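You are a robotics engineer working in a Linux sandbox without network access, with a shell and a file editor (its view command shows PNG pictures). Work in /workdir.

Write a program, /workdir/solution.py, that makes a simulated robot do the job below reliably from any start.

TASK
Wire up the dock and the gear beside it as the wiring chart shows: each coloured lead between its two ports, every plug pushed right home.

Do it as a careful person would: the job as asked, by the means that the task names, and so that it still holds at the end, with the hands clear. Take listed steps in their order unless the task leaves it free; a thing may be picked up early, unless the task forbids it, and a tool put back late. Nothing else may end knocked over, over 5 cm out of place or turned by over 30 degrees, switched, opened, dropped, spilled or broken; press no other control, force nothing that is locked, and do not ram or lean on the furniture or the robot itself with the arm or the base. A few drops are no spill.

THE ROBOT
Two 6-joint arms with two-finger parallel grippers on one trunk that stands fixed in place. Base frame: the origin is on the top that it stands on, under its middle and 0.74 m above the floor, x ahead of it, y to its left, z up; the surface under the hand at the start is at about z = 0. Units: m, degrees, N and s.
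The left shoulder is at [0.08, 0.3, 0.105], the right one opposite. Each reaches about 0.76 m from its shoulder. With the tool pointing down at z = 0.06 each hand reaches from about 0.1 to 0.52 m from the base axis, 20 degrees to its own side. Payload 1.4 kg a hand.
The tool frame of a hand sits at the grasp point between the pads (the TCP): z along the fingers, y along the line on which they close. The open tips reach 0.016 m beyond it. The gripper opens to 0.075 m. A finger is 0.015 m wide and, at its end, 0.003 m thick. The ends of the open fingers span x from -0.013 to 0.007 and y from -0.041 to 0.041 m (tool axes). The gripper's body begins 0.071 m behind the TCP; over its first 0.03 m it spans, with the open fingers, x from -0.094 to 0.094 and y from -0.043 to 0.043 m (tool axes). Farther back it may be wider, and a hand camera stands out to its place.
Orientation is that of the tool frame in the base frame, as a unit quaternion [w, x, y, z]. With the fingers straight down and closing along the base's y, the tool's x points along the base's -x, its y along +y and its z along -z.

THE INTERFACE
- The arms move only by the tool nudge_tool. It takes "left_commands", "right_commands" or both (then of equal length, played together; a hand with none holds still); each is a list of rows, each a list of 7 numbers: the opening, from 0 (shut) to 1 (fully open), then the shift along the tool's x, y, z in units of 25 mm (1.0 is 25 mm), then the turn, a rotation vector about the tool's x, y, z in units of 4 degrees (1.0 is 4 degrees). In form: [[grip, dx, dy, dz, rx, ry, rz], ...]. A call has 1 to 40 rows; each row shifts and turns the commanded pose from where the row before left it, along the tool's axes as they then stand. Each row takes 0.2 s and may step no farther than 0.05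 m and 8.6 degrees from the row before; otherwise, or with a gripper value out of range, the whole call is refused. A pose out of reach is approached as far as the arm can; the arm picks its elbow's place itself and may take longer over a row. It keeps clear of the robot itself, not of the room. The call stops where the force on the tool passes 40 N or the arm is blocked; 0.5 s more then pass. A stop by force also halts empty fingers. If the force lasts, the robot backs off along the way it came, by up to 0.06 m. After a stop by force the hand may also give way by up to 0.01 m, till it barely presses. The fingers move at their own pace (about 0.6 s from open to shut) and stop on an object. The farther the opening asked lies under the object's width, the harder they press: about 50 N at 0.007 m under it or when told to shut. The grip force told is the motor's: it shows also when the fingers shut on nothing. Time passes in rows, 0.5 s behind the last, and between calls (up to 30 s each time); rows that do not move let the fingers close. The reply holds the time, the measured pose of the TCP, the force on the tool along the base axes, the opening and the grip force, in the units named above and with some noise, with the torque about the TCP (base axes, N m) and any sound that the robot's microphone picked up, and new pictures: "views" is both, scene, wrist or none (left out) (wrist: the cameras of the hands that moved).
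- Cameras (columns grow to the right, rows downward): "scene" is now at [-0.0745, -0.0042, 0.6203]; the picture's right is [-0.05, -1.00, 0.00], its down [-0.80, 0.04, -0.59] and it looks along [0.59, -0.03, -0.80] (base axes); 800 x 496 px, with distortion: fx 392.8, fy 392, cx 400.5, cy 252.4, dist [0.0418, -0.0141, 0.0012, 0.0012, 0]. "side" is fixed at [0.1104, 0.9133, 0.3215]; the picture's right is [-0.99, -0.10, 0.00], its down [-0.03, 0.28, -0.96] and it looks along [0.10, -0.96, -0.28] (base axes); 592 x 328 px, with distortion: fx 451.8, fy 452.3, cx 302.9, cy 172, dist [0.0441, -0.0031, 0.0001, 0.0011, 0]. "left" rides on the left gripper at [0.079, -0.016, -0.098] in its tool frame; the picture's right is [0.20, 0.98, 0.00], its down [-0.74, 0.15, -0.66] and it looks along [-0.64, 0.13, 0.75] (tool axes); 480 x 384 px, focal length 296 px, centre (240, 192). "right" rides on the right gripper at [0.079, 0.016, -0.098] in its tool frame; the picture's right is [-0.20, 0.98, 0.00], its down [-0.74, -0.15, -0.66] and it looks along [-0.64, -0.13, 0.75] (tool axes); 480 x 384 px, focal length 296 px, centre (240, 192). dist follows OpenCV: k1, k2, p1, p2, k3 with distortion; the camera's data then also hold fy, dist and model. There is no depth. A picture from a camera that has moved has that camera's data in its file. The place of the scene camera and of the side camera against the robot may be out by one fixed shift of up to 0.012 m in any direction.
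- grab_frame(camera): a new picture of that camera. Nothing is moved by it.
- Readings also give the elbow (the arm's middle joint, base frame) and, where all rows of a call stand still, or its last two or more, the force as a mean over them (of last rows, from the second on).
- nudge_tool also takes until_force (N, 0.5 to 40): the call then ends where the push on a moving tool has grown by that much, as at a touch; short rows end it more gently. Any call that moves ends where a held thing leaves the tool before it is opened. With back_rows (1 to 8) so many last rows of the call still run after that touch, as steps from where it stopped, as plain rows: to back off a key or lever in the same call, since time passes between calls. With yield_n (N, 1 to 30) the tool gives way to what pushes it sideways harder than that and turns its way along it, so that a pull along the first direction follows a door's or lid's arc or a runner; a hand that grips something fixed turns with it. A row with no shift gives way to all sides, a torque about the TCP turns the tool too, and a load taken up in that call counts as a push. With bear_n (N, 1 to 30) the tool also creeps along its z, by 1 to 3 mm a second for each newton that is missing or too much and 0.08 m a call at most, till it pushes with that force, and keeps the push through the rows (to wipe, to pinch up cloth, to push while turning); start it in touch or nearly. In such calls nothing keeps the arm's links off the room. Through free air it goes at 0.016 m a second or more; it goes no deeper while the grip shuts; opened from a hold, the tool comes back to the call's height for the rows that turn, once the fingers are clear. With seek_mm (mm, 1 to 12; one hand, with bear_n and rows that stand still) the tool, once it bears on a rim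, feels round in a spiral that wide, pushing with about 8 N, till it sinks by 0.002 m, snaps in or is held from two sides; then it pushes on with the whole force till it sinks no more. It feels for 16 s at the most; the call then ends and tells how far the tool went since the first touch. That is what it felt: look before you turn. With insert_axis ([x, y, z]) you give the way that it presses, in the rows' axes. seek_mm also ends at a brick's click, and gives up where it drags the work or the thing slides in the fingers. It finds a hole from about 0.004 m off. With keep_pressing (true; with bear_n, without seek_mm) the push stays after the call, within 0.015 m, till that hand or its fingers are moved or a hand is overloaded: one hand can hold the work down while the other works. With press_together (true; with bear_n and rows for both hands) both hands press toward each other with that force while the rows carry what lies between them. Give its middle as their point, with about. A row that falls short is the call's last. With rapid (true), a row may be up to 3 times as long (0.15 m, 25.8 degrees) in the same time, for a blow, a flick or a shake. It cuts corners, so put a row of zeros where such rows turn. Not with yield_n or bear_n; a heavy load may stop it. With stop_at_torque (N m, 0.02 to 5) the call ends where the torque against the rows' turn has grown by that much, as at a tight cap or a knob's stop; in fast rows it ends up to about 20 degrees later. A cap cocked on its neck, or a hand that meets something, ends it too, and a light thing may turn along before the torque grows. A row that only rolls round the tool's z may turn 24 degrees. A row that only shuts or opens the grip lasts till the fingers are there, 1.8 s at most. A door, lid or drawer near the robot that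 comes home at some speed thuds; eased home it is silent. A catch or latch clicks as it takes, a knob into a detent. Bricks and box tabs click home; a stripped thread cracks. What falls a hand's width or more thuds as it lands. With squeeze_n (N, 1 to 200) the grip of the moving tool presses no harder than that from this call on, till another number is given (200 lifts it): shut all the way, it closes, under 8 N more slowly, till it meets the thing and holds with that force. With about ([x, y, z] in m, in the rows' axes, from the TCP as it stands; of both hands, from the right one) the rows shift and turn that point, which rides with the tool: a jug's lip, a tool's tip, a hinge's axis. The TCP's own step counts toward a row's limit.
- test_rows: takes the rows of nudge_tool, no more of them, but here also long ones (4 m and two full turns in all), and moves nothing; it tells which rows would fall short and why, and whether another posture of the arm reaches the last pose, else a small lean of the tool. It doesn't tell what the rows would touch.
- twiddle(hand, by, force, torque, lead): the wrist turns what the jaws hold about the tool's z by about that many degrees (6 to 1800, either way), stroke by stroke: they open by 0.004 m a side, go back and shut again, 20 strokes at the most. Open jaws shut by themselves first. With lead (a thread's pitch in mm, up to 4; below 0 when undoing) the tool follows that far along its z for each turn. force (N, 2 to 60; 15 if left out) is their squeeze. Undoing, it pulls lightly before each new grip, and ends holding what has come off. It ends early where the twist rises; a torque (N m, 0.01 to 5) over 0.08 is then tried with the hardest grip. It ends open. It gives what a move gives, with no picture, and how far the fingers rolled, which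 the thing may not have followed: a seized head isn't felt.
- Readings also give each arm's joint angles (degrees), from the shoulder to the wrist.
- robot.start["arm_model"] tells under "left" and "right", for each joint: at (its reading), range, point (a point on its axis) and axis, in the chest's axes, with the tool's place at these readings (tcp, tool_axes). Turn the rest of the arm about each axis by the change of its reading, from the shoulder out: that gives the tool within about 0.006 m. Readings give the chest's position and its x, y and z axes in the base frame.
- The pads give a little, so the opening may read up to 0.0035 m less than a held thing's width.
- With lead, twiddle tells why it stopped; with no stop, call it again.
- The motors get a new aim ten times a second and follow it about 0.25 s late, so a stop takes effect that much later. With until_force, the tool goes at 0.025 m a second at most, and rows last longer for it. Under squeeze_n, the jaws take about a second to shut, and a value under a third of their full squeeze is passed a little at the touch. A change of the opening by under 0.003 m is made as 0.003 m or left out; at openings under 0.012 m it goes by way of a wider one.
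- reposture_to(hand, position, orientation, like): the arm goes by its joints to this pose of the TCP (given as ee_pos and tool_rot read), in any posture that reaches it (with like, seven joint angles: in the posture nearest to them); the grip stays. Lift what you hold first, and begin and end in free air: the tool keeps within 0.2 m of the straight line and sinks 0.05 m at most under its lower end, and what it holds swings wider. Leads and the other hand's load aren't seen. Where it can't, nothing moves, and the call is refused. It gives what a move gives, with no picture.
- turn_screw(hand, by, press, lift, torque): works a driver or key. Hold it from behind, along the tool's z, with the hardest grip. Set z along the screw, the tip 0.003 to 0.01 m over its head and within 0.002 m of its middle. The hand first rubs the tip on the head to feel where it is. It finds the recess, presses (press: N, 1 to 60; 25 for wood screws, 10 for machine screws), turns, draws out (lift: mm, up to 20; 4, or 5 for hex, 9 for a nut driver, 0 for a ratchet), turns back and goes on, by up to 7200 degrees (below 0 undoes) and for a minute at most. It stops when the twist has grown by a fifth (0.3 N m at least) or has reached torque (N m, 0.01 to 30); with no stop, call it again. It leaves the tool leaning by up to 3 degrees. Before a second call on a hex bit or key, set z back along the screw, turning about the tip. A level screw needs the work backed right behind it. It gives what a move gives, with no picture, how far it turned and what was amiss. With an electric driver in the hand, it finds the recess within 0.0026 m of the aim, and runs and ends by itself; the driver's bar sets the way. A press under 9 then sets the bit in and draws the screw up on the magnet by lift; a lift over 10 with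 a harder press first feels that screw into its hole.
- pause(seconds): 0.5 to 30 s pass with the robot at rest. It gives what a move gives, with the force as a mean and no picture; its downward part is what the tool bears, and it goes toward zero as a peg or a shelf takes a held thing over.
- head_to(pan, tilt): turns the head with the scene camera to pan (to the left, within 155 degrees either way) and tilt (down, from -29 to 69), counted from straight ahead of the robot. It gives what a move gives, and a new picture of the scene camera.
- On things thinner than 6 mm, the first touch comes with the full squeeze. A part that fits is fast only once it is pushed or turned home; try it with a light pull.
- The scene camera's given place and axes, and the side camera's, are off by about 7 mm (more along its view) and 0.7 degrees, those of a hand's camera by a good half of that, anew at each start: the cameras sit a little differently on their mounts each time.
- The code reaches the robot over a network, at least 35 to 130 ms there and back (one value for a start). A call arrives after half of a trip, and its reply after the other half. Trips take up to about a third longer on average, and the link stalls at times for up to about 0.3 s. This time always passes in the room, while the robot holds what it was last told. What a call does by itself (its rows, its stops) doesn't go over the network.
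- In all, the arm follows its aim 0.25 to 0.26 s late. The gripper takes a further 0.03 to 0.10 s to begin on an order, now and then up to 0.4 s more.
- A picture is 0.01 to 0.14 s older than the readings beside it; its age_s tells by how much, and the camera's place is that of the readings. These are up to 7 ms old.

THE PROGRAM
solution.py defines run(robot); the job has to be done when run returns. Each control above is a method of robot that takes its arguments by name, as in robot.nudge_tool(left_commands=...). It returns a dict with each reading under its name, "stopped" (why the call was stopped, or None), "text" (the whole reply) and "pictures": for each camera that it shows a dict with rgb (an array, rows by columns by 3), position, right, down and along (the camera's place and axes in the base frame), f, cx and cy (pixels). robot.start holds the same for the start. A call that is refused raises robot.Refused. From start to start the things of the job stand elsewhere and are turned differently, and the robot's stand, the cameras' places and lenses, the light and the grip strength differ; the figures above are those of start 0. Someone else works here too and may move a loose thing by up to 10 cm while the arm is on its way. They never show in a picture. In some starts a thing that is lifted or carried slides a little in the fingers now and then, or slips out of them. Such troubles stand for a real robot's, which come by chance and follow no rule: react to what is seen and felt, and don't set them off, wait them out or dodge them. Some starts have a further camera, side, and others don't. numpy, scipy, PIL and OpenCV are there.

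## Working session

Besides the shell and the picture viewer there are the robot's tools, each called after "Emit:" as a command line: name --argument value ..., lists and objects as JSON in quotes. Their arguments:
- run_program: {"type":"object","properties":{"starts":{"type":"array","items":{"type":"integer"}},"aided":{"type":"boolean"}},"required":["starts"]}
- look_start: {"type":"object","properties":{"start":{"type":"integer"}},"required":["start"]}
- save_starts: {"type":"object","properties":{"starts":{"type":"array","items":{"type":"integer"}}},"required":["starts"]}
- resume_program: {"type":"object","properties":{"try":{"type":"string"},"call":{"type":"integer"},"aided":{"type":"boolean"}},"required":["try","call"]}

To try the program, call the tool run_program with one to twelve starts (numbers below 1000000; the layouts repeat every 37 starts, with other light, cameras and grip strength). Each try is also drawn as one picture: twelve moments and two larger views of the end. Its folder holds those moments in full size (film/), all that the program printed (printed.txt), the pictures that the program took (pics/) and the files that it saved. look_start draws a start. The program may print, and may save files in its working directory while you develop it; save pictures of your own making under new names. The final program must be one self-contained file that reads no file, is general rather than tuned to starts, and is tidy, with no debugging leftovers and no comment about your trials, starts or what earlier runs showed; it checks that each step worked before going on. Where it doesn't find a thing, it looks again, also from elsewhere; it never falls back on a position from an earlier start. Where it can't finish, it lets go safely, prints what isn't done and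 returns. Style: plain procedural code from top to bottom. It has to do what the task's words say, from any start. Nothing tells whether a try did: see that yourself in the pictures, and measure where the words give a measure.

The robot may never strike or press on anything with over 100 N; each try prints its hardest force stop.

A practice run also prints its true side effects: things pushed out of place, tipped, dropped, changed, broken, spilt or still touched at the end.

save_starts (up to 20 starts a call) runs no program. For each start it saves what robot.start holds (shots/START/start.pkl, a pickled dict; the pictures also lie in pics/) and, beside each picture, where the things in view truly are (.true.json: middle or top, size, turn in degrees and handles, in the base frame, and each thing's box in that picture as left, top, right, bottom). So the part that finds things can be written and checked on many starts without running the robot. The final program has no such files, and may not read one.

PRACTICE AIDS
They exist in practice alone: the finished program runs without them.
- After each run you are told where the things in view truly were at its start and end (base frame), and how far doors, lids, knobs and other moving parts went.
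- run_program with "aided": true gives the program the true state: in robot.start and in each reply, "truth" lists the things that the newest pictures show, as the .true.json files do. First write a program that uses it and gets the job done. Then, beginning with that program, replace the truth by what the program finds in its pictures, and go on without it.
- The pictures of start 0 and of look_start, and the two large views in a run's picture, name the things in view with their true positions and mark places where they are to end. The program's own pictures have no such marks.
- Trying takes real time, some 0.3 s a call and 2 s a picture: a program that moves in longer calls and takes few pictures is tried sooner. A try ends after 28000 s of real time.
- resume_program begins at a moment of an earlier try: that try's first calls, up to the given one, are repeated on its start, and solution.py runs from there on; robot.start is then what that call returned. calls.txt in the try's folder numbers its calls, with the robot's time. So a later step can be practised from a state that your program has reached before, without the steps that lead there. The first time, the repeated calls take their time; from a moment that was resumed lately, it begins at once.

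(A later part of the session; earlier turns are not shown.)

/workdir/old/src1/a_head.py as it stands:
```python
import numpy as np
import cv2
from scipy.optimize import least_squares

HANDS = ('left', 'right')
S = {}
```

View /workdir/v/a.png

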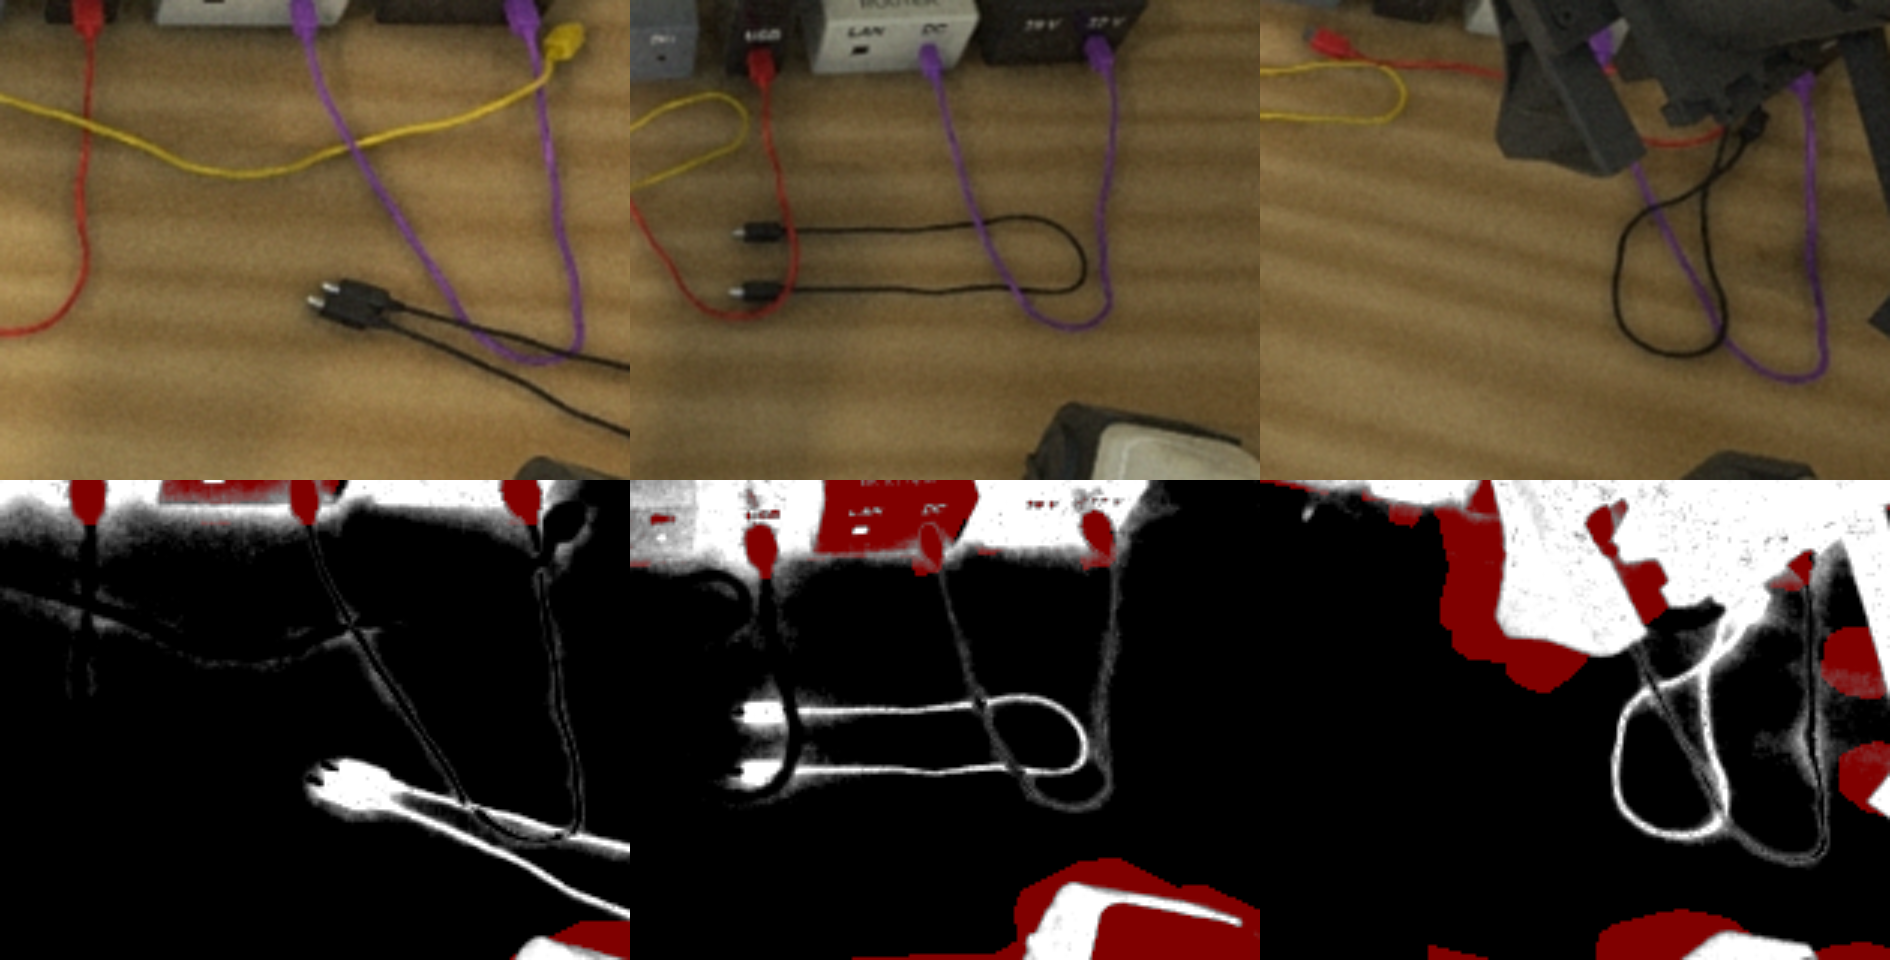

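```bash
cd /workdir; ls; wc -l src/*.py; cat mk; ls runs | tail -20
```

```text
dev
lg
mk
old
pics
runs
shots
solution.py
src
start0
v
    9 src/a_head.py
   82 src/b_geom.py
   62 src/c_arm.py
  129 src/d_row.py
   31 src/d_scene.py
   58 src/e_cal.py
   89 src/f_room.py
   43 src/g_finger.py
  101 src/h_plug.py
  116 src/i_move.py
  159 src/j_find.py
  121 src/k_ready.py
   73 src/l_plan.py
  155 src/m_take.py
  162 src/n_insert.py
   82 src/o_run.py
   10 src/t1.py
    7 src/t2.py
    4 src/t3.py
   14 src/t4.py
   34 src/x_dbg.py
   41 src/y_trace.py
 1582 total
#!/bin/bash
cd /workdir/src; cat [a-w]_*.py x_dbg.py y_trace.py $1 > ../solution.py
009_start0
010_start0
011_start0
012_start0
013_start0
014_start0
015_start0
016_start0
017_start0
018_start0
019_start0
019_start35
020_start23
021_start23
022_start23
023_start23
024_start23
025_start2
025_start23
025_start4
```

```bash
cd /workdir; cat src/a_head.py src/b_geom.py src/c_arm.py src/d_row.py src/d_scene.py
```

```text
from itertools import islice

import numpy as np
import cv2
from scipy.optimize import least_squares, linear_sum_assignment
from scipy.spatial.distance import cdist

HANDS = ('left', 'right')
S = {}


# ---------------------------------------------------------------- geometry

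def rot(v):
    return cv2.Rodrigues(np.array(v, float))[0]


def turn_of(R):
    """Rotation vector of a rotation matrix."""
    v = np.array([R[2, 1] - R[1, 2], R[0, 2] - R[2, 0], R[1, 0] - R[0, 1]]) / 2
    s, c = np.linalg.norm(v), (np.trace(R) - 1) / 2
    return v * np.arctan2(s, c) / s if s > 1e-7 else cv2.Rodrigues(np.ascontiguousarray(R))[0].ravel()


def frame(p=(0, 0, 0), R=np.eye(3)):
    T = np.eye(4)
    T[:3, :3], T[:3, 3] = R, p
    return T


def inv(T):
    return frame(-T[:3, :3].T @ T[:3, 3], T[:3, :3].T)


def apply(T, points):
    return np.asarray(points) @ T[:3, :3].T + T[:3, 3]


def moved(T, x):
    """T shifted by x[:3] and turned about its own origin by x[3:], both in the outer frame."""
    return frame(T[:3, 3] + x[:3], rot(x[3:6]) @ T[:3, :3])


def shifted(T, dx=0., dy=0., dz=0.):
    return frame(T[:3, 3] + [dx, dy, dz], T[:3, :3])


def gap(A, B):
    """The shift and turn that take A to B."""
    return np.r_[B[:3, 3] - A[:3, 3], turn_of(B[:3, :3] @ A[:3, :3].T)]


def about(axis, degrees):
    return rot(np.eye(3)[axis] * np.radians(degrees))


def tool_rot(yaw, tilt):
    """Fingers down, leaning forward by tilt, with forward turned to the heading yaw."""
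    return about(2, yaw) @ about(1, -tilt) @ np.diag([-1., 1, -1])


def heading(v):
    return np.degrees(np.arctan2(v[1], v[0]))


def wrap(degrees):
    return (degrees + 180) % 360 - 180


def pose_read(reply, hand):
    w, *v = reply[hand + '_tool_rot']
    n = np.linalg.norm(v)
    return frame(reply[hand + '_ee_pos'], rot(np.array(v) / max(n, 1e-9) * 2 * np.arctan2(n, w)))


def camera_read(pic):
    u, _, v = np.linalg.svd(np.array([pic['right'], pic['down'], pic['along']], float).T)
    return frame(pic['position'], u @ v)


def project(pic, C, points):
    c = (np.reshape(points, (-1, 3)) - C[:3, 3]) @ C[:3, :3]
    n = c[:, :2] / np.maximum(c[:, 2:], 1e-3)
    if 'dist' in pic:
        k1, k2, p1, p2, k3 = pic['dist']
        n = np.clip(n, -1.6, 1.6)
        x, y = n.T
        r = x * x + y * y
        n = np.c_[x * k + 2 * p1 * x * y + p2 * (r + 2 * x * x), y * k + p1 * (r + 2 * y * y) + 2 * p2 * x * y]
    return n * [pic['f'], pic.get('fy', pic['f'])] + [pic['cx'] - .5, pic['cy'] - .5]


# ---------------------------------------------------------------- the arms' model
# The world frame stands on the desk under the dock's USB 2 port: x into the devices, y to the left.
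# S['told'] holds each arm as the robot describes it, in the base frame; S['arm'] holds it as calibrated, in the world frame.

JOINTS = [0, 1, 3, 4, 5, 6]


def load_arm(start, hand):
    m = start['arm_model'][hand]
    chest = frame(start['chest position'], np.array(start['chest axes'], float).T)
    axes = np.array(m['axis'], float)[JOINTS] @ chest[:3, :3].T
    u, _, v = np.linalg.svd(np.array(m['tool_axes'], float).T)
    return dict(at=np.radians(m['at'])[JOINTS], range=np.radians(m['range'])[JOINTS], axes=axes / np.linalg.norm(axes, axis=1)[:, None],
                points=apply(chest, np.array(m['point'], float)[JOINTS]), tool=chest @ frame(m['tcp'], u @ v))


def forward(arm, q):
    """The tool's pose, the joints' axes and a point on each."""
    R, p, axes, points = np.eye(3), np.zeros(3), np.empty((6, 3)), np.empty((6, 3))
    for i, angle in enumerate(q - arm['at']):
        axes[i], points[i] = R @ arm['axes'][i], R @ arm['points'][i] + p
        R = R @ rot(arm['axes'][i] * angle)
        p = points[i] - R @ arm['points'][i]
    return frame(p, R) @ arm['tool'], axes, points


def jacobian(axes, points, at):
    a, r = axes.T, (at - points).T
    return np.r_[a[[1, 2, 0]] * r[[2, 0, 1]] - a[[2, 0, 1]] * r[[1, 2, 0]], a]


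def tool_at(hand, q):
    return forward(S['arm'][hand], q)[0]


def joints_for(hand, T, q=None, margin=4.):
    """The joint readings that put the tool at T, or None where the arm can't reach it."""
    arm = S['arm'][hand]
    if q is None:
        bearing = heading(T[:3, 3] - .16 * T[:3, 2] - .04 * T[:3, 0] - arm['points'][0])
        side = 1 if hand == 'left' else -1
        q = np.radians([-side * bearing, 30, 80, 60, 90, side * wrap(heading(T[:3, 1]) - bearing - 90)])
    for _ in range(20):
        at, axes, points = forward(arm, q)
        miss = gap(at, T)
        if np.abs(miss).max() < 2e-5:
            low, high = arm['range'].T + np.radians([[margin], [-margin]])
            return q if np.all((q > low) & (q < high)) else None
        J = jacobian(axes, points, at[:3, 3])
        step = np.linalg.solve(J.T @ J + 1e-5 * np.eye(6), J.T @ miss)
        q = q + step / max(1, np.abs(step).max() / .5)
    return None


def joints_read(reply, hand):
    """The joint readings, refined by the finer reading of the tool's pose."""
    q, weight = np.radians(reply[hand + '_joint angles'])[JOINTS], np.array([5, 5, 5, 1, 1, 1])
    at, axes, points = forward(S['told'][hand], q)
    J = jacobian(axes, points, at[:3, 3]) * weight[:, None]
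    return q + np.linalg.solve(J.T @ J + 1e-3 * np.eye(6), J.T @ (gap(at, pose_read(reply, hand)) * weight))


# ---------------------------------------------------------------- the device fronts: lettering and sockets

FONT = {  # advance and pen strokes of each letter, for a cap height of 10
    'I': (4.0, [[2, 0, 2, 10]]),
    'N': (10.5, [[1.9, 0, 1.9, 10, 2.2, 10, 8.2, 0, 8.6, 0, 8.6, 10]]),
    'U': (10.5, [[1.9, 10, 1.9, 3.6, 2.8, 1.4, 5.2, .7, 7.6, 1.4, 8.5, 3.6, 8.5, 10]]),
    'S': (9.7, [[7.8, 7.8, 6.9, 9, 4.8, 9.3, 2.6, 8.8, 1.9, 7.3, 2.9, 5.8, 6.9, 4.5, 8.1, 2.9, 7.3, 1.2, 4.8, .7, 2.4, 1.2, 1.5, 2.4]]),
    'B': (10.5, [[2, 5.2, 6.5, 5.2, 8.3, 4.4, 8.8, 2.9, 8.2, 1.4, 6.3, .8, 2, .8, 2, 9.2, 6, 9.2, 7.6, 8.7, 8.1, 7.4, 7.6, 6, 6, 5.2]]),
    'A': (10.5, [[1.4, 0, 5.2, 10, 9.1, 0], [2.7, 3.3, 7.8, 3.3]]),
    'D': (10.5, [[2, .8, 2, 9.2, 5, 9.2, 7.5, 8.3, 8.8, 6, 8.8, 4, 7.5, 1.7, 5, .8, 2, .8]]),
    'O': (11.3, [[5.6, .7, 3.1, 1.5, 1.7, 3.8, 1.7, 6.2, 3.1, 8.5, 5.6, 9.3, 8.2, 8.5, 9.6, 6.2, 9.6, 3.8, 8.2, 1.5, 5.6, .7]]),
    'L': (8.9, [[2, 10, 2, .8, 7.6, .8]]),
    'C': (10.5, [[8.8, 7.5, 7.7, 8.8, 5.6, 9.3, 3.2, 8.6, 1.7, 6.2, 1.7, 3.8, 3.2, 1.4, 5.6, .7, 7.8, 1.3, 9, 2.8]]),
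    'V': (9.7, [[1.2, 10, 4.8, 0, 8.5, 10]]),
    '1': (8.1, [[1.7, 7.8, 4.4, 9.5, 4.4, .7], [1.7, .7, 7, .7]]),
    '2': (8.1, [[1.6, 7.6, 2.4, 9, 4.1, 9.3, 5.8, 8.8, 6.4, 7.2, 5.5, 5.4, 2.6, 3, 1.4, .8, 6.8, .8]]),
    '9': (8.1, [[6.4, 6, 5.4, 4.5, 3.8, 4.1, 2.1, 4.8, 1.5, 6.7, 2.2, 8.7, 3.9, 9.3, 5.8, 8.5, 6.6, 5.2, 5.8, 1.6, 3.9, .7, 1.9, 1.7]]),
    ' ': (4.0, [])}
DEVICES = {  # left edge, right edge, height, depth, shade
    'speaker': (.3675, .2925, .13, .08, 50), 'label maker': (.2625, .1575, .095, .085, 190), 'dock': (.1275, -.1275, .061, .08, 90),
    'drive': (-.159, -.205, .1, .09, 50), 'router': (-.235, -.355, .061, .08, 190), 'power unit': (-.385, -.49, .065, .08, 50)}
PORTS = [  # device, label, kind, place along the row, cap height of the label
    ('speaker', 'IN', 'audio', .330, .0099), ('label maker', 'USB', 'usb', .210, .0094), ('dock', 'AUDIO', 'audio', .100, .00836),
    ('dock', 'USB 1', 'usb', .050, .0091), ('dock', 'USB 2', 'usb', 0., .0091), ('dock', 'LAN', 'lan', -.050, .0097),
    ('dock', 'DC', 'dc', -.100, .0094), ('drive', 'USB', 'usb', -.1822, .0094), ('router', 'LAN', 'lan', -.2673, .0097),
    ('router', 'DC', 'dc', -.3233, .0094), ('power unit', '19 V', 'dc', -.4115, .0095), ('power unit', '12 V', 'dc', -.4635, .0095)]
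PORT_Z, LABEL_Z, FACE_X = .030, .05115, .0007
HOLE = {'audio': (.0044, .0044), 'usb': (.0128, .0054), 'lan': (.0126, .009), 'dc': (.0064, .0064)}
RES = .0004


def make_marks():
    """A place and a picture for each letter and each socket of the fronts."""
    marks, k = [], 8 / RES
    for n, (device, text, kind, y, cap) in enumerate(PORTS):
        shade, s = DEVICES[device][4], cap / 10
        edges = np.cumsum([0] + [FONT[c][0] for c in text])
        left = y + .0002 + s * edges[-1] / 2
        sheet = np.zeros((int(.02 * k), int(.06 * k)), np.uint8)
        for c, e in zip(text, edges):
            for line in FONT[c][1]:
                points = np.reshape(line, (-1, 2)) + [e, -5]
                cv2.polylines(sheet, [np.int32(points * [s * k, -s * k] + [.006 * k, .01 * k])], False, 255, int(1.85 * s * k))
        sheet[:int((.01 - 5.1 * s) * k)] = sheet[int((.01 + 5.1 * s) * k):] = 0
        sheet = cv2.resize(sheet, None, fx=1 / 8, fy=1 / 8, interpolation=cv2.INTER_AREA).astype(np.float32)
        sheet = cv2.GaussianBlur(sheet, (0, 0), .9) * (1 if shade < 128 else -1)
        for c, e in zip(text, edges):
            if c != ' ':
                a = round((.006 + (e - .6) * s) / RES) - 3 * (c == 'I')
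                b = round((.006 + (e + FONT[c][0] + .6) * s) / RES) + 3 * (c == 'I')
                marks.append((np.array([FACE_X, left + .006 - (a + b) / 2 * RES, LABEL_Z]), sheet[7:43, a:b], n))
        w, h = HOLE[kind]
        W, H = 2 * int((w / 2 + .003) / RES), 2 * int((h / 2 + .003) / RES)
        gy, gx = (np.mgrid[:H * 8, :W * 8] + .5 - np.array([H * 4, W * 4])[:, None, None]) / k
        out = np.hypot(gx, gy) - w / 2 if w == h else np.maximum(abs(gx) - w / 2, abs(gy) - h / 2)
        patch = np.where(out < 0, 42, np.where(out < .0006, 150, shade)).astype(np.float32)
        patch = cv2.GaussianBlur(cv2.resize(patch, (W, H), interpolation=cv2.INTER_AREA), (0, 0), .9)
        marks.append((np.array([0, y, PORT_Z]), patch, n))
    return marks


MARKS = make_marks()


def front_view(pic, image, C, at, w, h):
    """The plane of the fronts around the point at, as seen square on."""
    K = np.array([[pic['f'], 0, pic['cx'] - .5], [0, pic['f'], pic['cy'] - .5], [0, 0, 1]])
    H = K @ C[:3, :3].T @ np.c_[[0, -RES, 0], [0, 0, -RES], at + [0, RES * (w - 1) / 2, RES * (h - 1) / 2] - C[:3, 3]]
    return cv2.warpPerspective(image, H, (w, h), flags=cv2.INTER_CUBIC | cv2.WARP_INVERSE_MAP, borderMode=cv2.BORDER_REPLICATE)


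def peak_offset(three):
    return (three[0] - three[2]) / (2 * (three[0] - 2 * three[1] + three[2]) - 1e-9)


def match_marks(pic, gray, C, reach, peaks, least):
    """Rows of: number of the mark, its place, the place where it seems to be, and the score of the match."""
    found, m, edge = [], int(reach / RES), 6 - reach * 1000
    for i, (at, patch, _) in enumerate(MARKS):
        u, v = project(pic, C, at)[0]
        if not (edge < u < gray.shape[1] - edge and edge < v < gray.shape[0] - edge) or np.linalg.norm(at - C[:3, 3]) > .33:
            continue
        score = cv2.matchTemplate(front_view(pic, gray, C, at, patch.shape[1] + 2 * m, patch.shape[0] + 2 * m), patch, cv2.TM_CCOEFF_NORMED)
        top = (score == cv2.dilate(score, np.ones((7, 7)))) & (score > least)
        top[[0, -1]] = top[:, [0, -1]] = False
        for r, c in sorted(zip(*np.nonzero(top)), key=lambda rc: -score[rc])[:peaks]:
            dy, dz = c + peak_offset(score[r, c - 1:c + 2]) - m, r + peak_offset(score[r - 1:r + 2, c]) - m
            found.append((i, *at, *(at - [0, dy * RES, dz * RES]), score[r, c]))
    return np.reshape(found, (-1, 8))


def agreeing(found):
    """The matches that one shift, turn and small change of scale explains best."""
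    a, b = found[:, 2] + 1j * found[:, 3], found[:, 5] + 1j * found[:, 6]
    i, j = np.nonzero(np.triu(abs(a[:, None] - a) > .008))
    scale = (b[i] - b[j]) / (a[i] - a[j])
    i, scale = i[abs(scale - 1) < .16], scale[abs(scale - 1) < .16]
    if not len(i):
        return found[:0]
    near = abs(b[i, None] + scale[:, None] * (a - a[i, None]) - b) < .001 + .03 * abs(a - a[i, None])
    return found[near[np.argmax((near * (found[:, 7] - .45)).sum(1))]]


def locate_camera(pic, C0, reach, spread, fewest):
    """The camera's pose from the marks in its picture, with its information matrix; None if too few are seen."""
    gray = cv2.cvtColor(pic['rgb'], cv2.COLOR_RGB2GRAY).astype(np.float32)
    found = agreeing(match_marks(pic, gray, C0, reach, 4, .55))
    C, x = C0, np.zeros(6)
    for noise, next_reach in ((1., .004), (.25, .002), (.25, .0016), (.25, 0)):
        if len(found) < fewest:
            return None
        points, seen = found[:, 1:4], project(pic, C, found[:, 4:7])
        weight = (found[:, 7:] - .5) / .4 / noise

        def misses(x):
            e = (project(pic, moved(C0, x), points) - seen) * weight
            n = np.linalg.norm(e, axis=1, keepdims=True) + 1e-9
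            return np.r_[(e * np.sqrt(4 * np.log1p(n ** 2 / 4)) / n).ravel(), x / np.repeat(spread, 3)]
        fit = least_squares(misses, x, x_scale=[.001] * 3 + [.01] * 3)
        x = fit.x
        C = moved(C0, x)
        if next_reach:
            found = match_marks(pic, gray, C, next_reach, 1, .72)
    good = np.linalg.norm(project(pic, C, points) - seen, axis=1) < 1
    if good.sum() < fewest:
        return None
    return dict(C=C, info=fit.jac[:-6].T @ fit.jac[:-6], marks=found[good, 0].astype(int))


def sample(image, pixels):
    u, v = np.int32(np.clip(pixels + .5, 0, [image.shape[1] - 1, image.shape[0] - 1])).T
    return image[v, u]


def find_row(pic):
    """Where the row of devices stands in the base frame (x, y, heading), and how well the scene picture agrees."""
    points, expected = [], []
    for left, right, height, depth, shade in DEVICES.values():
        for y in np.linspace(right + .007, left - .007, int((left - right) / .014) + 1):
            points += [(0, y, .01), (0, y, height - .01), (.012, y, height), (depth - .02, y, height), (-.01, y, 0), (-.025, y, 0)]
            expected += [(0, shade)] * 4 + [(100, 90)] * 2
        for y in (left + .014, right - .014):
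            points += [(0, y, 0), (.012, y, 0)]
            expected += [(70, 70)] * 2
    points, expected, C = np.array(points), np.array(expected) - np.mean(expected, 0), camera_read(pic)
    rgb = pic['rgb'].astype(np.float32)
    best, sharp = np.array([.5, .08, 0]), np.dstack([np.clip(300 * (1 - rgb[..., 2] / (rgb[..., 0] + 15)) - 50, 0, 100), rgb[..., 2]])
    for blur, steps, counts in ((3, (.012, .014, .04), (13, 32, 8)), (1.5, (.004, .004, .012), (5, 5, 5)), (1, (.0015, .0015, .004), (4, 4, 4))):
        features = cv2.GaussianBlur(sharp, (0, 0), blur)
        xs, ys, turns = (b + s * np.arange(-n, n + 1) for b, s, n in zip(best, steps, counts))
        places, top = np.array([(x, y, 0) for x in xs for y in ys]), -1
        for turn in turns:
            seen = sample(features, project(pic, C, places[:, None] + points @ rot([0, 0, turn]).T)).reshape(len(places), -1, 2)
            seen = seen - seen.mean(1, keepdims=True)
            score = ((seen * expected).sum(1) / (np.linalg.norm(seen, axis=1) + 1) / np.linalg.norm(expected, axis=0)).mean(1)
            if score.max() > top:
                top, best = score.max(), np.r_[places[score.argmax(), :2], turn]
    return best, top
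```

```bash
cd /workdir; cat src/e_cal.py src/f_room.py src/g_finger.py src/h_plug.py src/i_move.py
```

```text
# ---------------------------------------------------------------- calibration of the hands
# Each hand has these errors: its base (6), its joints (6), its gripper's place (3) and its camera's mount (6).

CAL_SPREAD = np.r_[.02, .02, .004, .01, .012, .04, .02, .02, .02, .04, .04, .05, [.003] * 6, [.007] * 3]


def use_calibration(hand, cal):
    told, W = S['told'][hand], moved(S['base'], cal[:6])
    S['cal'][hand], S['mount'][hand] = cal, S['told mount'][hand] @ moved(np.eye(4), cal[15:])
    S['arm'][hand] = dict(at=told['at'] - cal[6:12], range=told['range'], axes=told['axes'] @ W[:3, :3].T,
                          points=apply(W, told['points']), tool=W @ told['tool'] @ frame(cal[12:15]))


def camera(hand):
    return tool_at(hand, S['q'][hand]) @ S['mount'][hand]


def point_slopes(hand, q, place):
    """The pose of a frame that rides on the tool, and how it changes with the errors."""
    T, axes, points = forward(S['arm'][hand], q)
    P, J = T @ place, np.zeros((6, len(CAL_SPREAD)))
    J[:3, :3], J[:3, 12:15] = np.eye(3), T[:3, :3]
    J[:, 3:6] = jacobian(np.eye(3), np.tile(S['base'][:3, 3] + S['cal'][hand][:3], (3, 1)), P[:3, 3])
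    J[:, 6:12] = jacobian(axes, points, P[:3, 3])
    return P, J


def calibrate(hand):
    """Fits the hand's errors to all its sightings of the fronts and of its fingertips, and to its touches of the desk."""
    for _ in range(3):
        cal, terms = S['cal'][hand], []
        for q, seen, info in S['fixes'][hand]:
            C, J = point_slopes(hand, q, S['mount'][hand])
            J[:3, 15:18] = J[3:, 18:] = C[:3, :3]
            miss = gap(C, seen)
            terms.append((J, miss, info / max(1, miss @ info @ miss / 20)))
        for q, tip, height in S['touches'][hand]:
            P, J = point_slopes(hand, q, frame(tip))
            terms.append((J[2:3], [height - P[2, 3]], np.eye(1) / .0004 ** 2))
        if hand in S['tips']:
            pic, tips, seen = S['tips'][hand]
            shown = np.array([project(pic, S['mount'][hand] @ moved(np.eye(4), d), tips).ravel() for d in np.eye(7, 6) * 1e-5])
            terms.append((np.c_[np.zeros((4, 15)), (shown[:6] - shown[6]).T / 1e-5], seen.ravel() - shown[6], np.eye(4) / .4 ** 2))
        H = np.diag(CAL_SPREAD ** -2.) + sum(J.T @ info @ J for J, _, info in terms)
        g = -cal / CAL_SPREAD ** 2 + sum(J.T @ info @ miss for J, miss, info in terms)
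        use_calibration(hand, cal + np.linalg.solve(H, g))


def sight_row(hand, reach=.006, spread=(.002, .01), fewest=3):
    """Finds the fronts in the hand's newest picture, and adds that sighting to the calibration."""
    fix = locate_camera(S['pic'][hand], camera(hand), reach, spread, fewest)
    if fix:
        slack = np.diag(np.repeat([.0007, .004], 3) ** 2)
        S['fixes'][hand].append((S['q'][hand], fix['C'], np.linalg.inv(np.linalg.inv(fix['info'] + 1e-3 * np.eye(6)) + slack)))
        calibrate(hand)
    return fix


# ---------------------------------------------------------------- keeping clear of things

WALL_Y = -.65
BOXES = np.array([[0, right, -1, depth, left, height] for left, right, height, depth, _ in DEVICES.values()] + [
    [.05, -.36, -1, .09, -.23, .17],  # the router's aerials
    [.09, -.29, -1, 1, .19, .25], [.15, -.29, -1, 1, .19, .6],  # the chart on its stand
    [.24, -2, -1, 1, 2, 2], [-2, -2, -1, 2, WALL_Y, 2]])
FINGER = np.array([  # three cross-sections of a finger from its tip up, in tool axes, y from its pad outward
    [[6.7, 0, 16], [6.7, 2.9, 16], [-5.5, 0, 16], [-5.5, 2.5, 16]],
    [[6.7, .9, -11], [6.7, 7.8, -11], [-28.6, .9, -10], [-28.6, 4, -10]],
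    [[6.7, 3.3, -51], [6.7, 24.3, -51], [-82, 3.3, -41.5], [-82, 15, -41.5]]]) / 1000
FINGER_POINTS = np.r_[np.linspace(FINGER[0], FINGER[1], 5).reshape(-1, 3), np.linspace(FINGER[1], FINGER[2], 8)[1:].reshape(-1, 3),
                      [[-.094, 0, -.043], [-.094, .02, -.043], [-.094, .02, -.06], [-.045, .033, -.052], [.007, .033, -.052]]]
PALM = np.array([[x, y, -.073, .012] for x in (-.082, -.043, -.004) for y in (-.036, 0, .036)] + [[-.043, 0, z, .038] for z in (-.105, -.14, -.175)])


def arm_balls(hand, q, width, loaded=True):
    """Points on the fingers, then balls that cover a held plug, the rest of the hand and the arm down to its shoulder."""
    T, axes, points = forward(S['arm'][hand], q)
    lens, fingers = S['mount'][hand], FINGER_POINTS + [0, width / 2, 0]
    cube = lens[:3, 3] - .012 * lens[:3, 2]
    rise = np.cross(points[3] - points[2], axes[2]) * .23
    load = apply(S['load'][hand], [[.008, 0, 0], [-.006, 0, 0]]) if loaded and hand in S['load'] else np.zeros((0, 3))
    centres = np.r_[apply(T, np.r_[fingers, fingers * [1, -1, 1], load, [cube, cube * [.5, .5, 1] - [0, 0, .008]], PALM[:, :3]]),
                    [points[4] + .028 * axes[4], points[3]], np.linspace(points[3], points[2] + rise, 5)[1:], np.linspace(points[2], points[1], 4)]
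    return centres, np.r_[np.zeros(2 * len(fingers)), [.007] * len(load), .014, .008, PALM[:, 3], [.055] * 2, [.06] * 8]


def fixed_balls():
    """Balls that cover the head's pole and both arms' feet."""
    centres = np.r_[np.linspace([0, 0, .03], [-.11, 0, .58], 9), [[.06, y, z] for y in (-.3, .3) for z in (.03, .1)]]
    return apply(S['base'], centres), np.r_[[.065] * 2, [.04] * 7, [.055] * 4]


def robot_balls(hand):
    """Balls that cover the other arm and the robot's fixed parts."""
    other = HANDS[hand == 'left']
    (centres, radii), (fixed, sizes) = arm_balls(other, S['q'][other], .075), fixed_balls()
    keep = (radii > 0) | (np.arange(len(radii)) % 5 == 0)
    return np.r_[centres[keep], fixed], np.r_[radii[keep] + .02, sizes]


def clearance(hand, q, width, floor=0., others=None, loaded=True):
    """How far the arm is from the devices, the room, the plugs that are in, the rest of the robot, and the given floor."""
    centres, radii = arm_balls(hand, q, width, loaded)
    plugged = [[-.045, PORTS[n][3] - .009, -1, 0, PORTS[n][3] + .009, .038] for n in S['home']]
    boxes = np.r_[BOXES, np.reshape(plugged, (-1, 6))]
    out = np.maximum(boxes[:, :3] - centres[:, None], centres[:, None] - boxes[:, 3:])
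    room = (np.linalg.norm(np.maximum(out, 0), axis=2) + np.minimum(out.max(2), 0)).min(1)
    room = np.minimum(room, np.minimum(centres[:, 2] - floor, centres[:, 0] - S['base'][0, 3] + .21))
    balls, sizes = robot_balls(hand) if others is None else others
    body = (cdist(centres[:-4], np.r_[balls, centres[-3:]]) - np.r_[sizes, radii[-3:] - .015]).min(1)
    return min((room - radii).min(), (body - radii[:-4])[:-2].min())


def way_clearance(hand, a, b, width, floor, least):
    """True if the arm keeps the least clearance on its way from the joints a to b."""
    others, count = robot_balls(hand), int(np.abs(b - a) @ [.5, .5, .4, .2, .2, .1] / .015) + 2
    shares = sorted(np.linspace(0, 1, count)[1:], key=lambda s: s * 4.7 % 1)
    return all(clearance(hand, a + (b - a) * s, width, floor, others) > least for s in shares)


def find_way(hand, a, b, width):
    """Joint readings that lead from a to b with the fingers above the leads, or None."""
    floor = .012
    least = min(.012, clearance(hand, a, width, floor) - .002, clearance(hand, b, width, floor) - .002)

    def raised(q, back, up):
        return joints_for(hand, shifted(tool_at(hand, q), -back, 0, up), q, 0)

    def ways():
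        yield [b]
        lifts = ((0, .03), (.04, .02), (.04, .06), (0, .1), (.08, .12))
        for lift in lifts:
            yield [raised((a + b) / 2, *lift), b]
            yield [raised(a, *lift), raised(b, *lift), b]
            yield [raised(a, *lift), raised((a + b) / 2, lift[0] * 2, lift[1] * 1.5), raised(b, *lift), b]
        for share in () if hand in S['load'] else (.5, .2, .8, 0, 1):
            for lean in (0, -20, 15):
                middle = np.r_[a[0] + (b[0] - a[0]) * share, np.radians([lean, 95 - .75 * lean, 80, 90, 0])]
                yield [middle, b]
                for lift in lifts[1:4]:
                    yield [raised(a, *lift), middle, raised(b, *lift), b]
    for way in ways():
        if all(q is not None for q in way) and all(way_clearance(hand, p, q, width, floor, least) for p, q in zip([a] + way, way)):
            return way
    return None


# ---------------------------------------------------------------- the fingers in the hand's pictures

def finger_pieces(width):
    return [(FINGER[i:i + 2].reshape(-1, 3) + [0, width / 2, 0]) * [1, side, 1] for side in (1, -1) for i in (0, 1)]


def outline_mask(shape, outlines, corner=(0, 0)):
    """The share of each pixel that the convex hulls of these sets of picture points cover."""
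    mask = np.zeros((shape[0] * 4, shape[1] * 4), np.uint8)
    for points in outlines:
        cv2.fillConvexPoly(mask, cv2.convexHull(np.int32(np.clip(points - corner + .5, -2000, 2000) * 64 - 8)), 255, cv2.LINE_8, 4)
    return cv2.resize(mask, shape[1::-1], interpolation=cv2.INTER_AREA).astype(np.float32) / 255


def find_fingertips(pic, C, width, reach=24):
    """For each finger: the place of its tip in tool axes, where the picture shows it, and the score of the match."""
    red, found = pic['rgb'][..., 0].astype(np.float32), []
    outlines = [project(pic, C, piece) for piece in finger_pieces(width)]
    for side in (1, -1):
        tip = (FINGER[0, :2].mean(0) + [0, width / 2, 0]) * [1, side, 1]
        at = project(pic, C, tip)[0]
        u, v = np.int32(at) - [12, 6]
        patch = cv2.GaussianBlur(-outline_mask((26, 25), outlines, (u, v)), (0, 0), .7)
        score = cv2.matchTemplate(red[v - reach:v + 26 + reach, u - reach:u + 25 + reach], patch, cv2.TM_CCOEFF_NORMED)
        r, c = np.add(np.unravel_index(np.argmax(score[1:-1, 1:-1]), (2 * reach - 1,) * 2), 1)
        found.append((tip, at + [c + peak_offset(score[r, c - 1:c + 2]) - reach, r + peak_offset(score[r - 1:r + 2, c]) - reach], score[r, c]))
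    return found


def sight_fingers(hand):
    """Adds the open fingertips in the hand's newest picture to the calibration; true once both are well known."""
    pic, sightings = S['pic'][hand], S['tip sightings'][hand]
    found = find_fingertips(pic, S['told mount'][hand], S['reply'][hand + '_width'])
    for earlier, (_, at, score) in zip(sightings, found):
        if score > .9:
            earlier.append((score, *at))
    if not all(sightings):
        return False
    best = [np.array(sorted(s)[-3:]) for s in sightings]
    S['tips'][hand] = pic, [f[0] for f in found], np.array([np.median(b[b[:, 0] > b[-1, 0] - .03, 1:], 0) for b in best])
    return all(b[-1, 0] > .96 or len(b) == 3 and np.ptp(b[:, 1:], axis=0).max() < 1 for b in best)


# ---------------------------------------------------------------- plugs in pictures
# A plug's frame lies in the middle of its body's front: x toward the tip, y across its width.

PLUGS = {  # the body's length, width and height, and the length of the tip
    'audio': (.028, .012, .012, .014), 'usb': (.028, .018, .012, .009), 'lan': (.028, .016, .014, .013), 'dc': (.028, .013, .013, .010)}
COLOURS = ('green', 'blue', 'red', 'yellow', 'black', 'purple')
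INKS = np.array([[52, 31, 48], [57, 48, 29], [26, 57, 59], [6, 11, 46], [65, 66, 69], [36, 51, 28]])  # what each takes of red, green and blue
WOOD = np.array([171., 135, 82])
ROUNDING, RELIEF = .002, (.010, .0048, .003)
GLOBE = np.array([rot(v)[2] for v in np.random.default_rng(0).normal(size=(80, 3)) * 2])
RING = np.array([[0, np.cos(a), np.sin(a)] for a in np.arange(10) * np.pi / 5])


def plug_size(colour):
    return PLUGS[PORTS[S['wiring'][colour][0]][2]]


def colour_maps(pic):
    """For each lead's colour, how surely each pixel shows it, from 0 to 1. The desk's wood sets the white balance."""
    if 'maps' not in pic:
        rgb = pic['rgb'].astype(np.float32)
        r, g, b = rgb[::4, ::4].reshape(-1, 3).T
        wood = (r > g) & (g > b) & (r - b > .3 * r) & (r - b < .68 * r) & (g > .6 * r) & (r > 70) & (r < 250)
        desk = np.median(np.c_[r, g, b][wood], 0) if wood.sum() > 200 else WOOD
        r, g, b = np.moveaxis(rgb * np.float32(np.clip(WOOD / desk * desk[1] / WOOD[1], .85, 1.2)), 2, 0)
        top = np.maximum(np.maximum(r, g), b) + 12
        tints = {'green': ((g - np.maximum(r, b)) / top, .14, .3), 'blue': (np.minimum(b - r, 3 * (g - r) + 10) / top - (b <= g), .16, .36),
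                 'red': ((r - g - abs(g - b)) / top, .27, .45), 'yellow': ((np.minimum(r, g) - b) / top, .45, .24),
                 'purple': ((np.minimum(r, b) - g) / top, .1, .26)}
        maps = pic['maps'] = {colour: np.clip((tint - half) / span + .5, 0, 1) for colour, (tint, half, span) in tints.items()}
        warmth = 2 * r - b
        shade = np.percentile(warmth[::4, ::4].ravel()[wood], 12) if wood.sum() > 200 else 150
        around = cv2.morphologyEx(cv2.blur(warmth, (3, 3)), cv2.MORPH_CLOSE, np.ones((17, 17) if 'dist' in pic else (51, 51)))
        limit = .44 * shade + .22 * np.maximum(around, shade)
        maps['black'] = np.clip((1 - np.maximum(warmth, g) / limit) / .7 + .5, 0, 1) * (1 - np.max(list(maps.values()), 0))
    return pic['maps']


def hull_distance(points, pixels):
    """Distance of each pixel from the convex hull of the points, below zero inside."""
    P = points[cv2.convexHull(np.float32(points), returnPoints=False).ravel()]
    edge = np.roll(P, -1, 0) - P
    length = np.hypot(*edge.T) + 1e-9
    ex, ey = edge.T / length
    dx, dy = pixels[:, :1] - P[:, 0], pixels[:, 1:] - P[:, 1]
    out, along = (dx * ey - dy * ex).max(1), dx * ex + dy * ey
    return np.where(out > 0, np.sqrt(((dx * ey - dy * ex) ** 2 + (along - np.clip(along, 0, length)) ** 2).min(1)), out)


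def plug_distances(pic, C, P, size, pixels):
    """Distance of each pixel from the plug's body and from its strain relief, and the pixels to a metre there."""
    length, width, height = size[:3]
    scale = pic['f'] / max((apply(P, [-length / 2, 0, 0]) - C[:3, 3]) @ C[:3, 2], .03)
    core = CORNERS * (np.array([length, width, height]) / 2 - ROUNDING) - [length / 2, 0, 0]
    cone = np.r_[RING * RELIEF[1] - [length, 0, 0], RING * RELIEF[2] - [length + RELIEF[0], 0, 0]]
    seen = project(pic, C, apply(P, np.r_[core, cone]))
    return hull_distance(seen[:8], pixels) - ROUNDING * scale, hull_distance(seen[8:], pixels), scale


def fit_plug(pic, C, colour, P0, spread, hidden=None, size=None, bands=(.005, .002), first=None):
    """Fits the plug's outline to the picture, from P0 and with the given spread of its six freedoms along its own axes."""
    size = size or plug_size(colour)
    shown, free = colour_maps(pic)[colour], np.flatnonzero(spread)
    x = np.zeros(len(free)) if first is None else np.array(first)[free]

    def pose(x):
        return P0 @ moved(np.eye(4), np.eye(6)[:, free] @ x)
    for band in bands:
        P = pose(x)
        box = project(pic, C, apply(P, CORNERS * [.028, .016, .014] - [.018, 0, 0]))
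        (u0, v0), (u1, v1) = np.int32(np.clip([box.min(0), box.max(0)], 0, np.array(shown.shape[::-1]) - 1))
        stride = 2 if (u1 - u0) * (v1 - v0) * band > 15 else 1
        pixels = np.mgrid[u0:u1 + 1:stride, v0:v1 + 1:stride].reshape(2, -1).T
        body, relief, scale = plug_distances(pic, C, P, size, pixels)
        cord = project(pic, C, apply(P, np.r_[RING * .004 - [size[0] + RELIEF[0], 0, 0], RING * .008 - [size[0] + .026, 0, 0]]))
        near = abs(np.minimum(body, relief)) < band * scale + 1
        use = near & (hull_distance(cord, pixels) > 0)
        if hidden is not None:
            use &= ~hidden[pixels[:, 1], pixels[:, 0]]
        if use.sum() < 20:
            return None
        pixels, seen, soft = pixels[use], shown[pixels[use, 1], pixels[use, 0]], max(.6, band * scale / 8)

        def misses(x):
            body, relief, _ = plug_distances(pic, C, pose(x), size, pixels)
            return np.r_[(.5 - .5 * np.tanh((np.minimum(body, relief) + .4) / soft / 2) - seen) * stride, x / np.array(spread)[free]]
        fit = least_squares(misses, x, x_scale=np.array([.001] * 3 + [.03] * 3)[free], xtol=1e-3, ftol=1e-3, max_nfev=12)
        x = fit.x
    return dict(P=pose(x), x=np.eye(6)[:, free] @ x, miss=np.abs(fit.fun[:len(seen)]).mean() / stride, share=use.sum() / near.sum(), cost=fit.cost)


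def finger_mask(hand, near_only=False):
    """The pixels of the hand's newest picture that its fingers cover."""
    pic, C = S['pic'][hand], S['mount'][hand]
    pieces = [p for p in finger_pieces(S['reply'][hand + '_width']) if not near_only or p[:, 1].sum() * C[1, 3] > 0]
    mask = outline_mask(pic['rgb'].shape, [project(pic, C, p) for p in pieces]) > .2
    mask[255:] = True
    return cv2.dilate(np.uint8(mask), np.ones((3, 3))) > 0


# ---------------------------------------------------------------- moving
# S['q'] holds the joints as they read, S['aim'] the joints as they were last commanded.

STIFFNESS = np.array([250., 400., 300., 13., 9., 9.])  # N m per radian
GIVE = .0001  # how far the arm bends, unseen by its motors, in m per N
OPEN = .075


def note(reply):
    S['reply'] = reply
    S['pic'].update(reply['pictures'])
    S['heard'] += [line for line in reply['text'].split('\n') if line.startswith('heard')]
    for hand in HANDS:
        S['q'][hand] = joints_read(reply, hand)
    return reply


def tool(hand):
    return tool_at(hand, S['q'][hand])


def opening(hand):
    return S['reply'][hand + '_width']


def force(hand):
    return S['base'][:3, :3] @ S['reply'][hand + '_contact_force']


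def row_between(A, B, grip):
    d = inv(A) @ B
    return [float(v) for v in (grip, *d[:3, 3] / .025, *np.degrees(turn_of(d[:3, :3])) / 4)]


def follow(hand, joints, width=None, step=.04, hold=0, look=False, **options):
    """Moves through these joint readings, evenly in the joints from one to the next; true if nothing stopped it."""
    grip = S['grip'][hand] = S['grip'][hand] if width is None else min(1., width / OPEN)
    q, rows = S['aim'][hand], []
    for goal in joints:
        count, excess = 0, 2
        while excess > 1:
            count = int(count * excess) + 1
            poses = [forward(S['told'][hand], q + (goal - q) * s)[0] for s in np.linspace(0, 1, count + 1)]
            part = [row_between(A, B, grip) for A, B in zip(poses, poses[1:])]
            excess = max(max(np.linalg.norm(r[1:4]) * .025 / step, np.linalg.norm(r[4:]) * 4 / 8) for r in part)
        rows, q = rows + part, goal
    rows += [[float(grip), 0, 0, 0, 0, 0, 0]] * max(hold, 2 * look)
    S['aim'][hand] = q
    while rows:
        part, rows = rows[:40], rows[40:]
        reply = note(S['robot'].nudge_tool(**{hand + '_commands': part}, views='wrist' if look and not rows else 'none', **options))
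        if reply['stopped'] or 'out of reach' in reply['text']:
            S['aim'][hand] = S['q'][hand]
            return False
    return True


def line_joints(hand, A, B, q):
    """Joint readings along the straight way from A to B, or None if a part of it is out of reach."""
    d, joints = gap(A, B), []
    count = int(max(np.linalg.norm(d[:3]) / .035, np.linalg.norm(d[3:]) / .13)) + 1
    for s in np.linspace(0, 1, count + 1)[1:]:
        q = joints_for(hand, moved(A, d * s), q, 0)
        if q is None:
            return None
        joints.append(q)
    return joints


def slide(hand, T, **options):
    """Moves the tool straight to T."""
    joints = line_joints(hand, tool_at(hand, S['aim'][hand]), T, S['aim'][hand])
    return joints is not None and follow(hand, joints, **options)


def creep(hand, T, **options):
    """A short step to T that carries on the last move, and allows for the lag of the joints after that."""
    q = joints_for(hand, T, S['q'][hand], 0)
    return q is not None and follow(hand, [q + np.clip(S['aim'][hand] - S['q'][hand], -.02, .02)], **options)


def travel(hand, q, width=None, **options):
    """Goes to the joints q on a way that is clear."""
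    way = None if q is None else find_way(hand, S['aim'][hand], q, max(opening(hand), width or 0))
    return way is not None and follow(hand, way, width, **options)


def anchor(hand):
    """Repeats the commanded pose as an absolute order, so that it is known exactly."""
    T = forward(S['told'][hand], S['aim'][hand])[0]
    v = turn_of(T[:3, :3])
    angle = np.linalg.norm(v)
    try:
        note(S['robot'].reposture_to(hand=hand, position=T[:3, 3].tolist(), like=np.degrees(np.insert(S['aim'][hand], 2, 0)).tolist(),
                                     orientation=np.r_[np.cos(angle / 2), v / angle * np.sin(angle / 2)].tolist()))
    except S['robot'].Refused:
        pass


def begin(robot):
    start = robot.start
    S.update(robot=robot, base=np.eye(4), home={}, load={}, heard=[], arm={}, cal={}, mount={}, tips={}, pic={}, q={}, grip=dict.fromkeys(HANDS, 1.))
    S['told'] = {hand: load_arm(start, hand) for hand in HANDS}
    S['told mount'] = {hand: inv(pose_read(start, hand)) @ camera_read(start['pictures'][hand]) for hand in HANDS}
    S['fixes'], S['touches'] = ({hand: [] for hand in HANDS} for _ in range(2))
    S['tip sightings'] = {hand: ([], []) for hand in HANDS}
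    note(start)
    S['aim'] = dict(S['q'])


def place_row(row):
    S['base'] = inv(frame([row[0], row[1], 0], rot([0, 0, row[2]])))
    for hand in HANDS:
        use_calibration(hand, np.zeros(len(CAL_SPREAD)))
```

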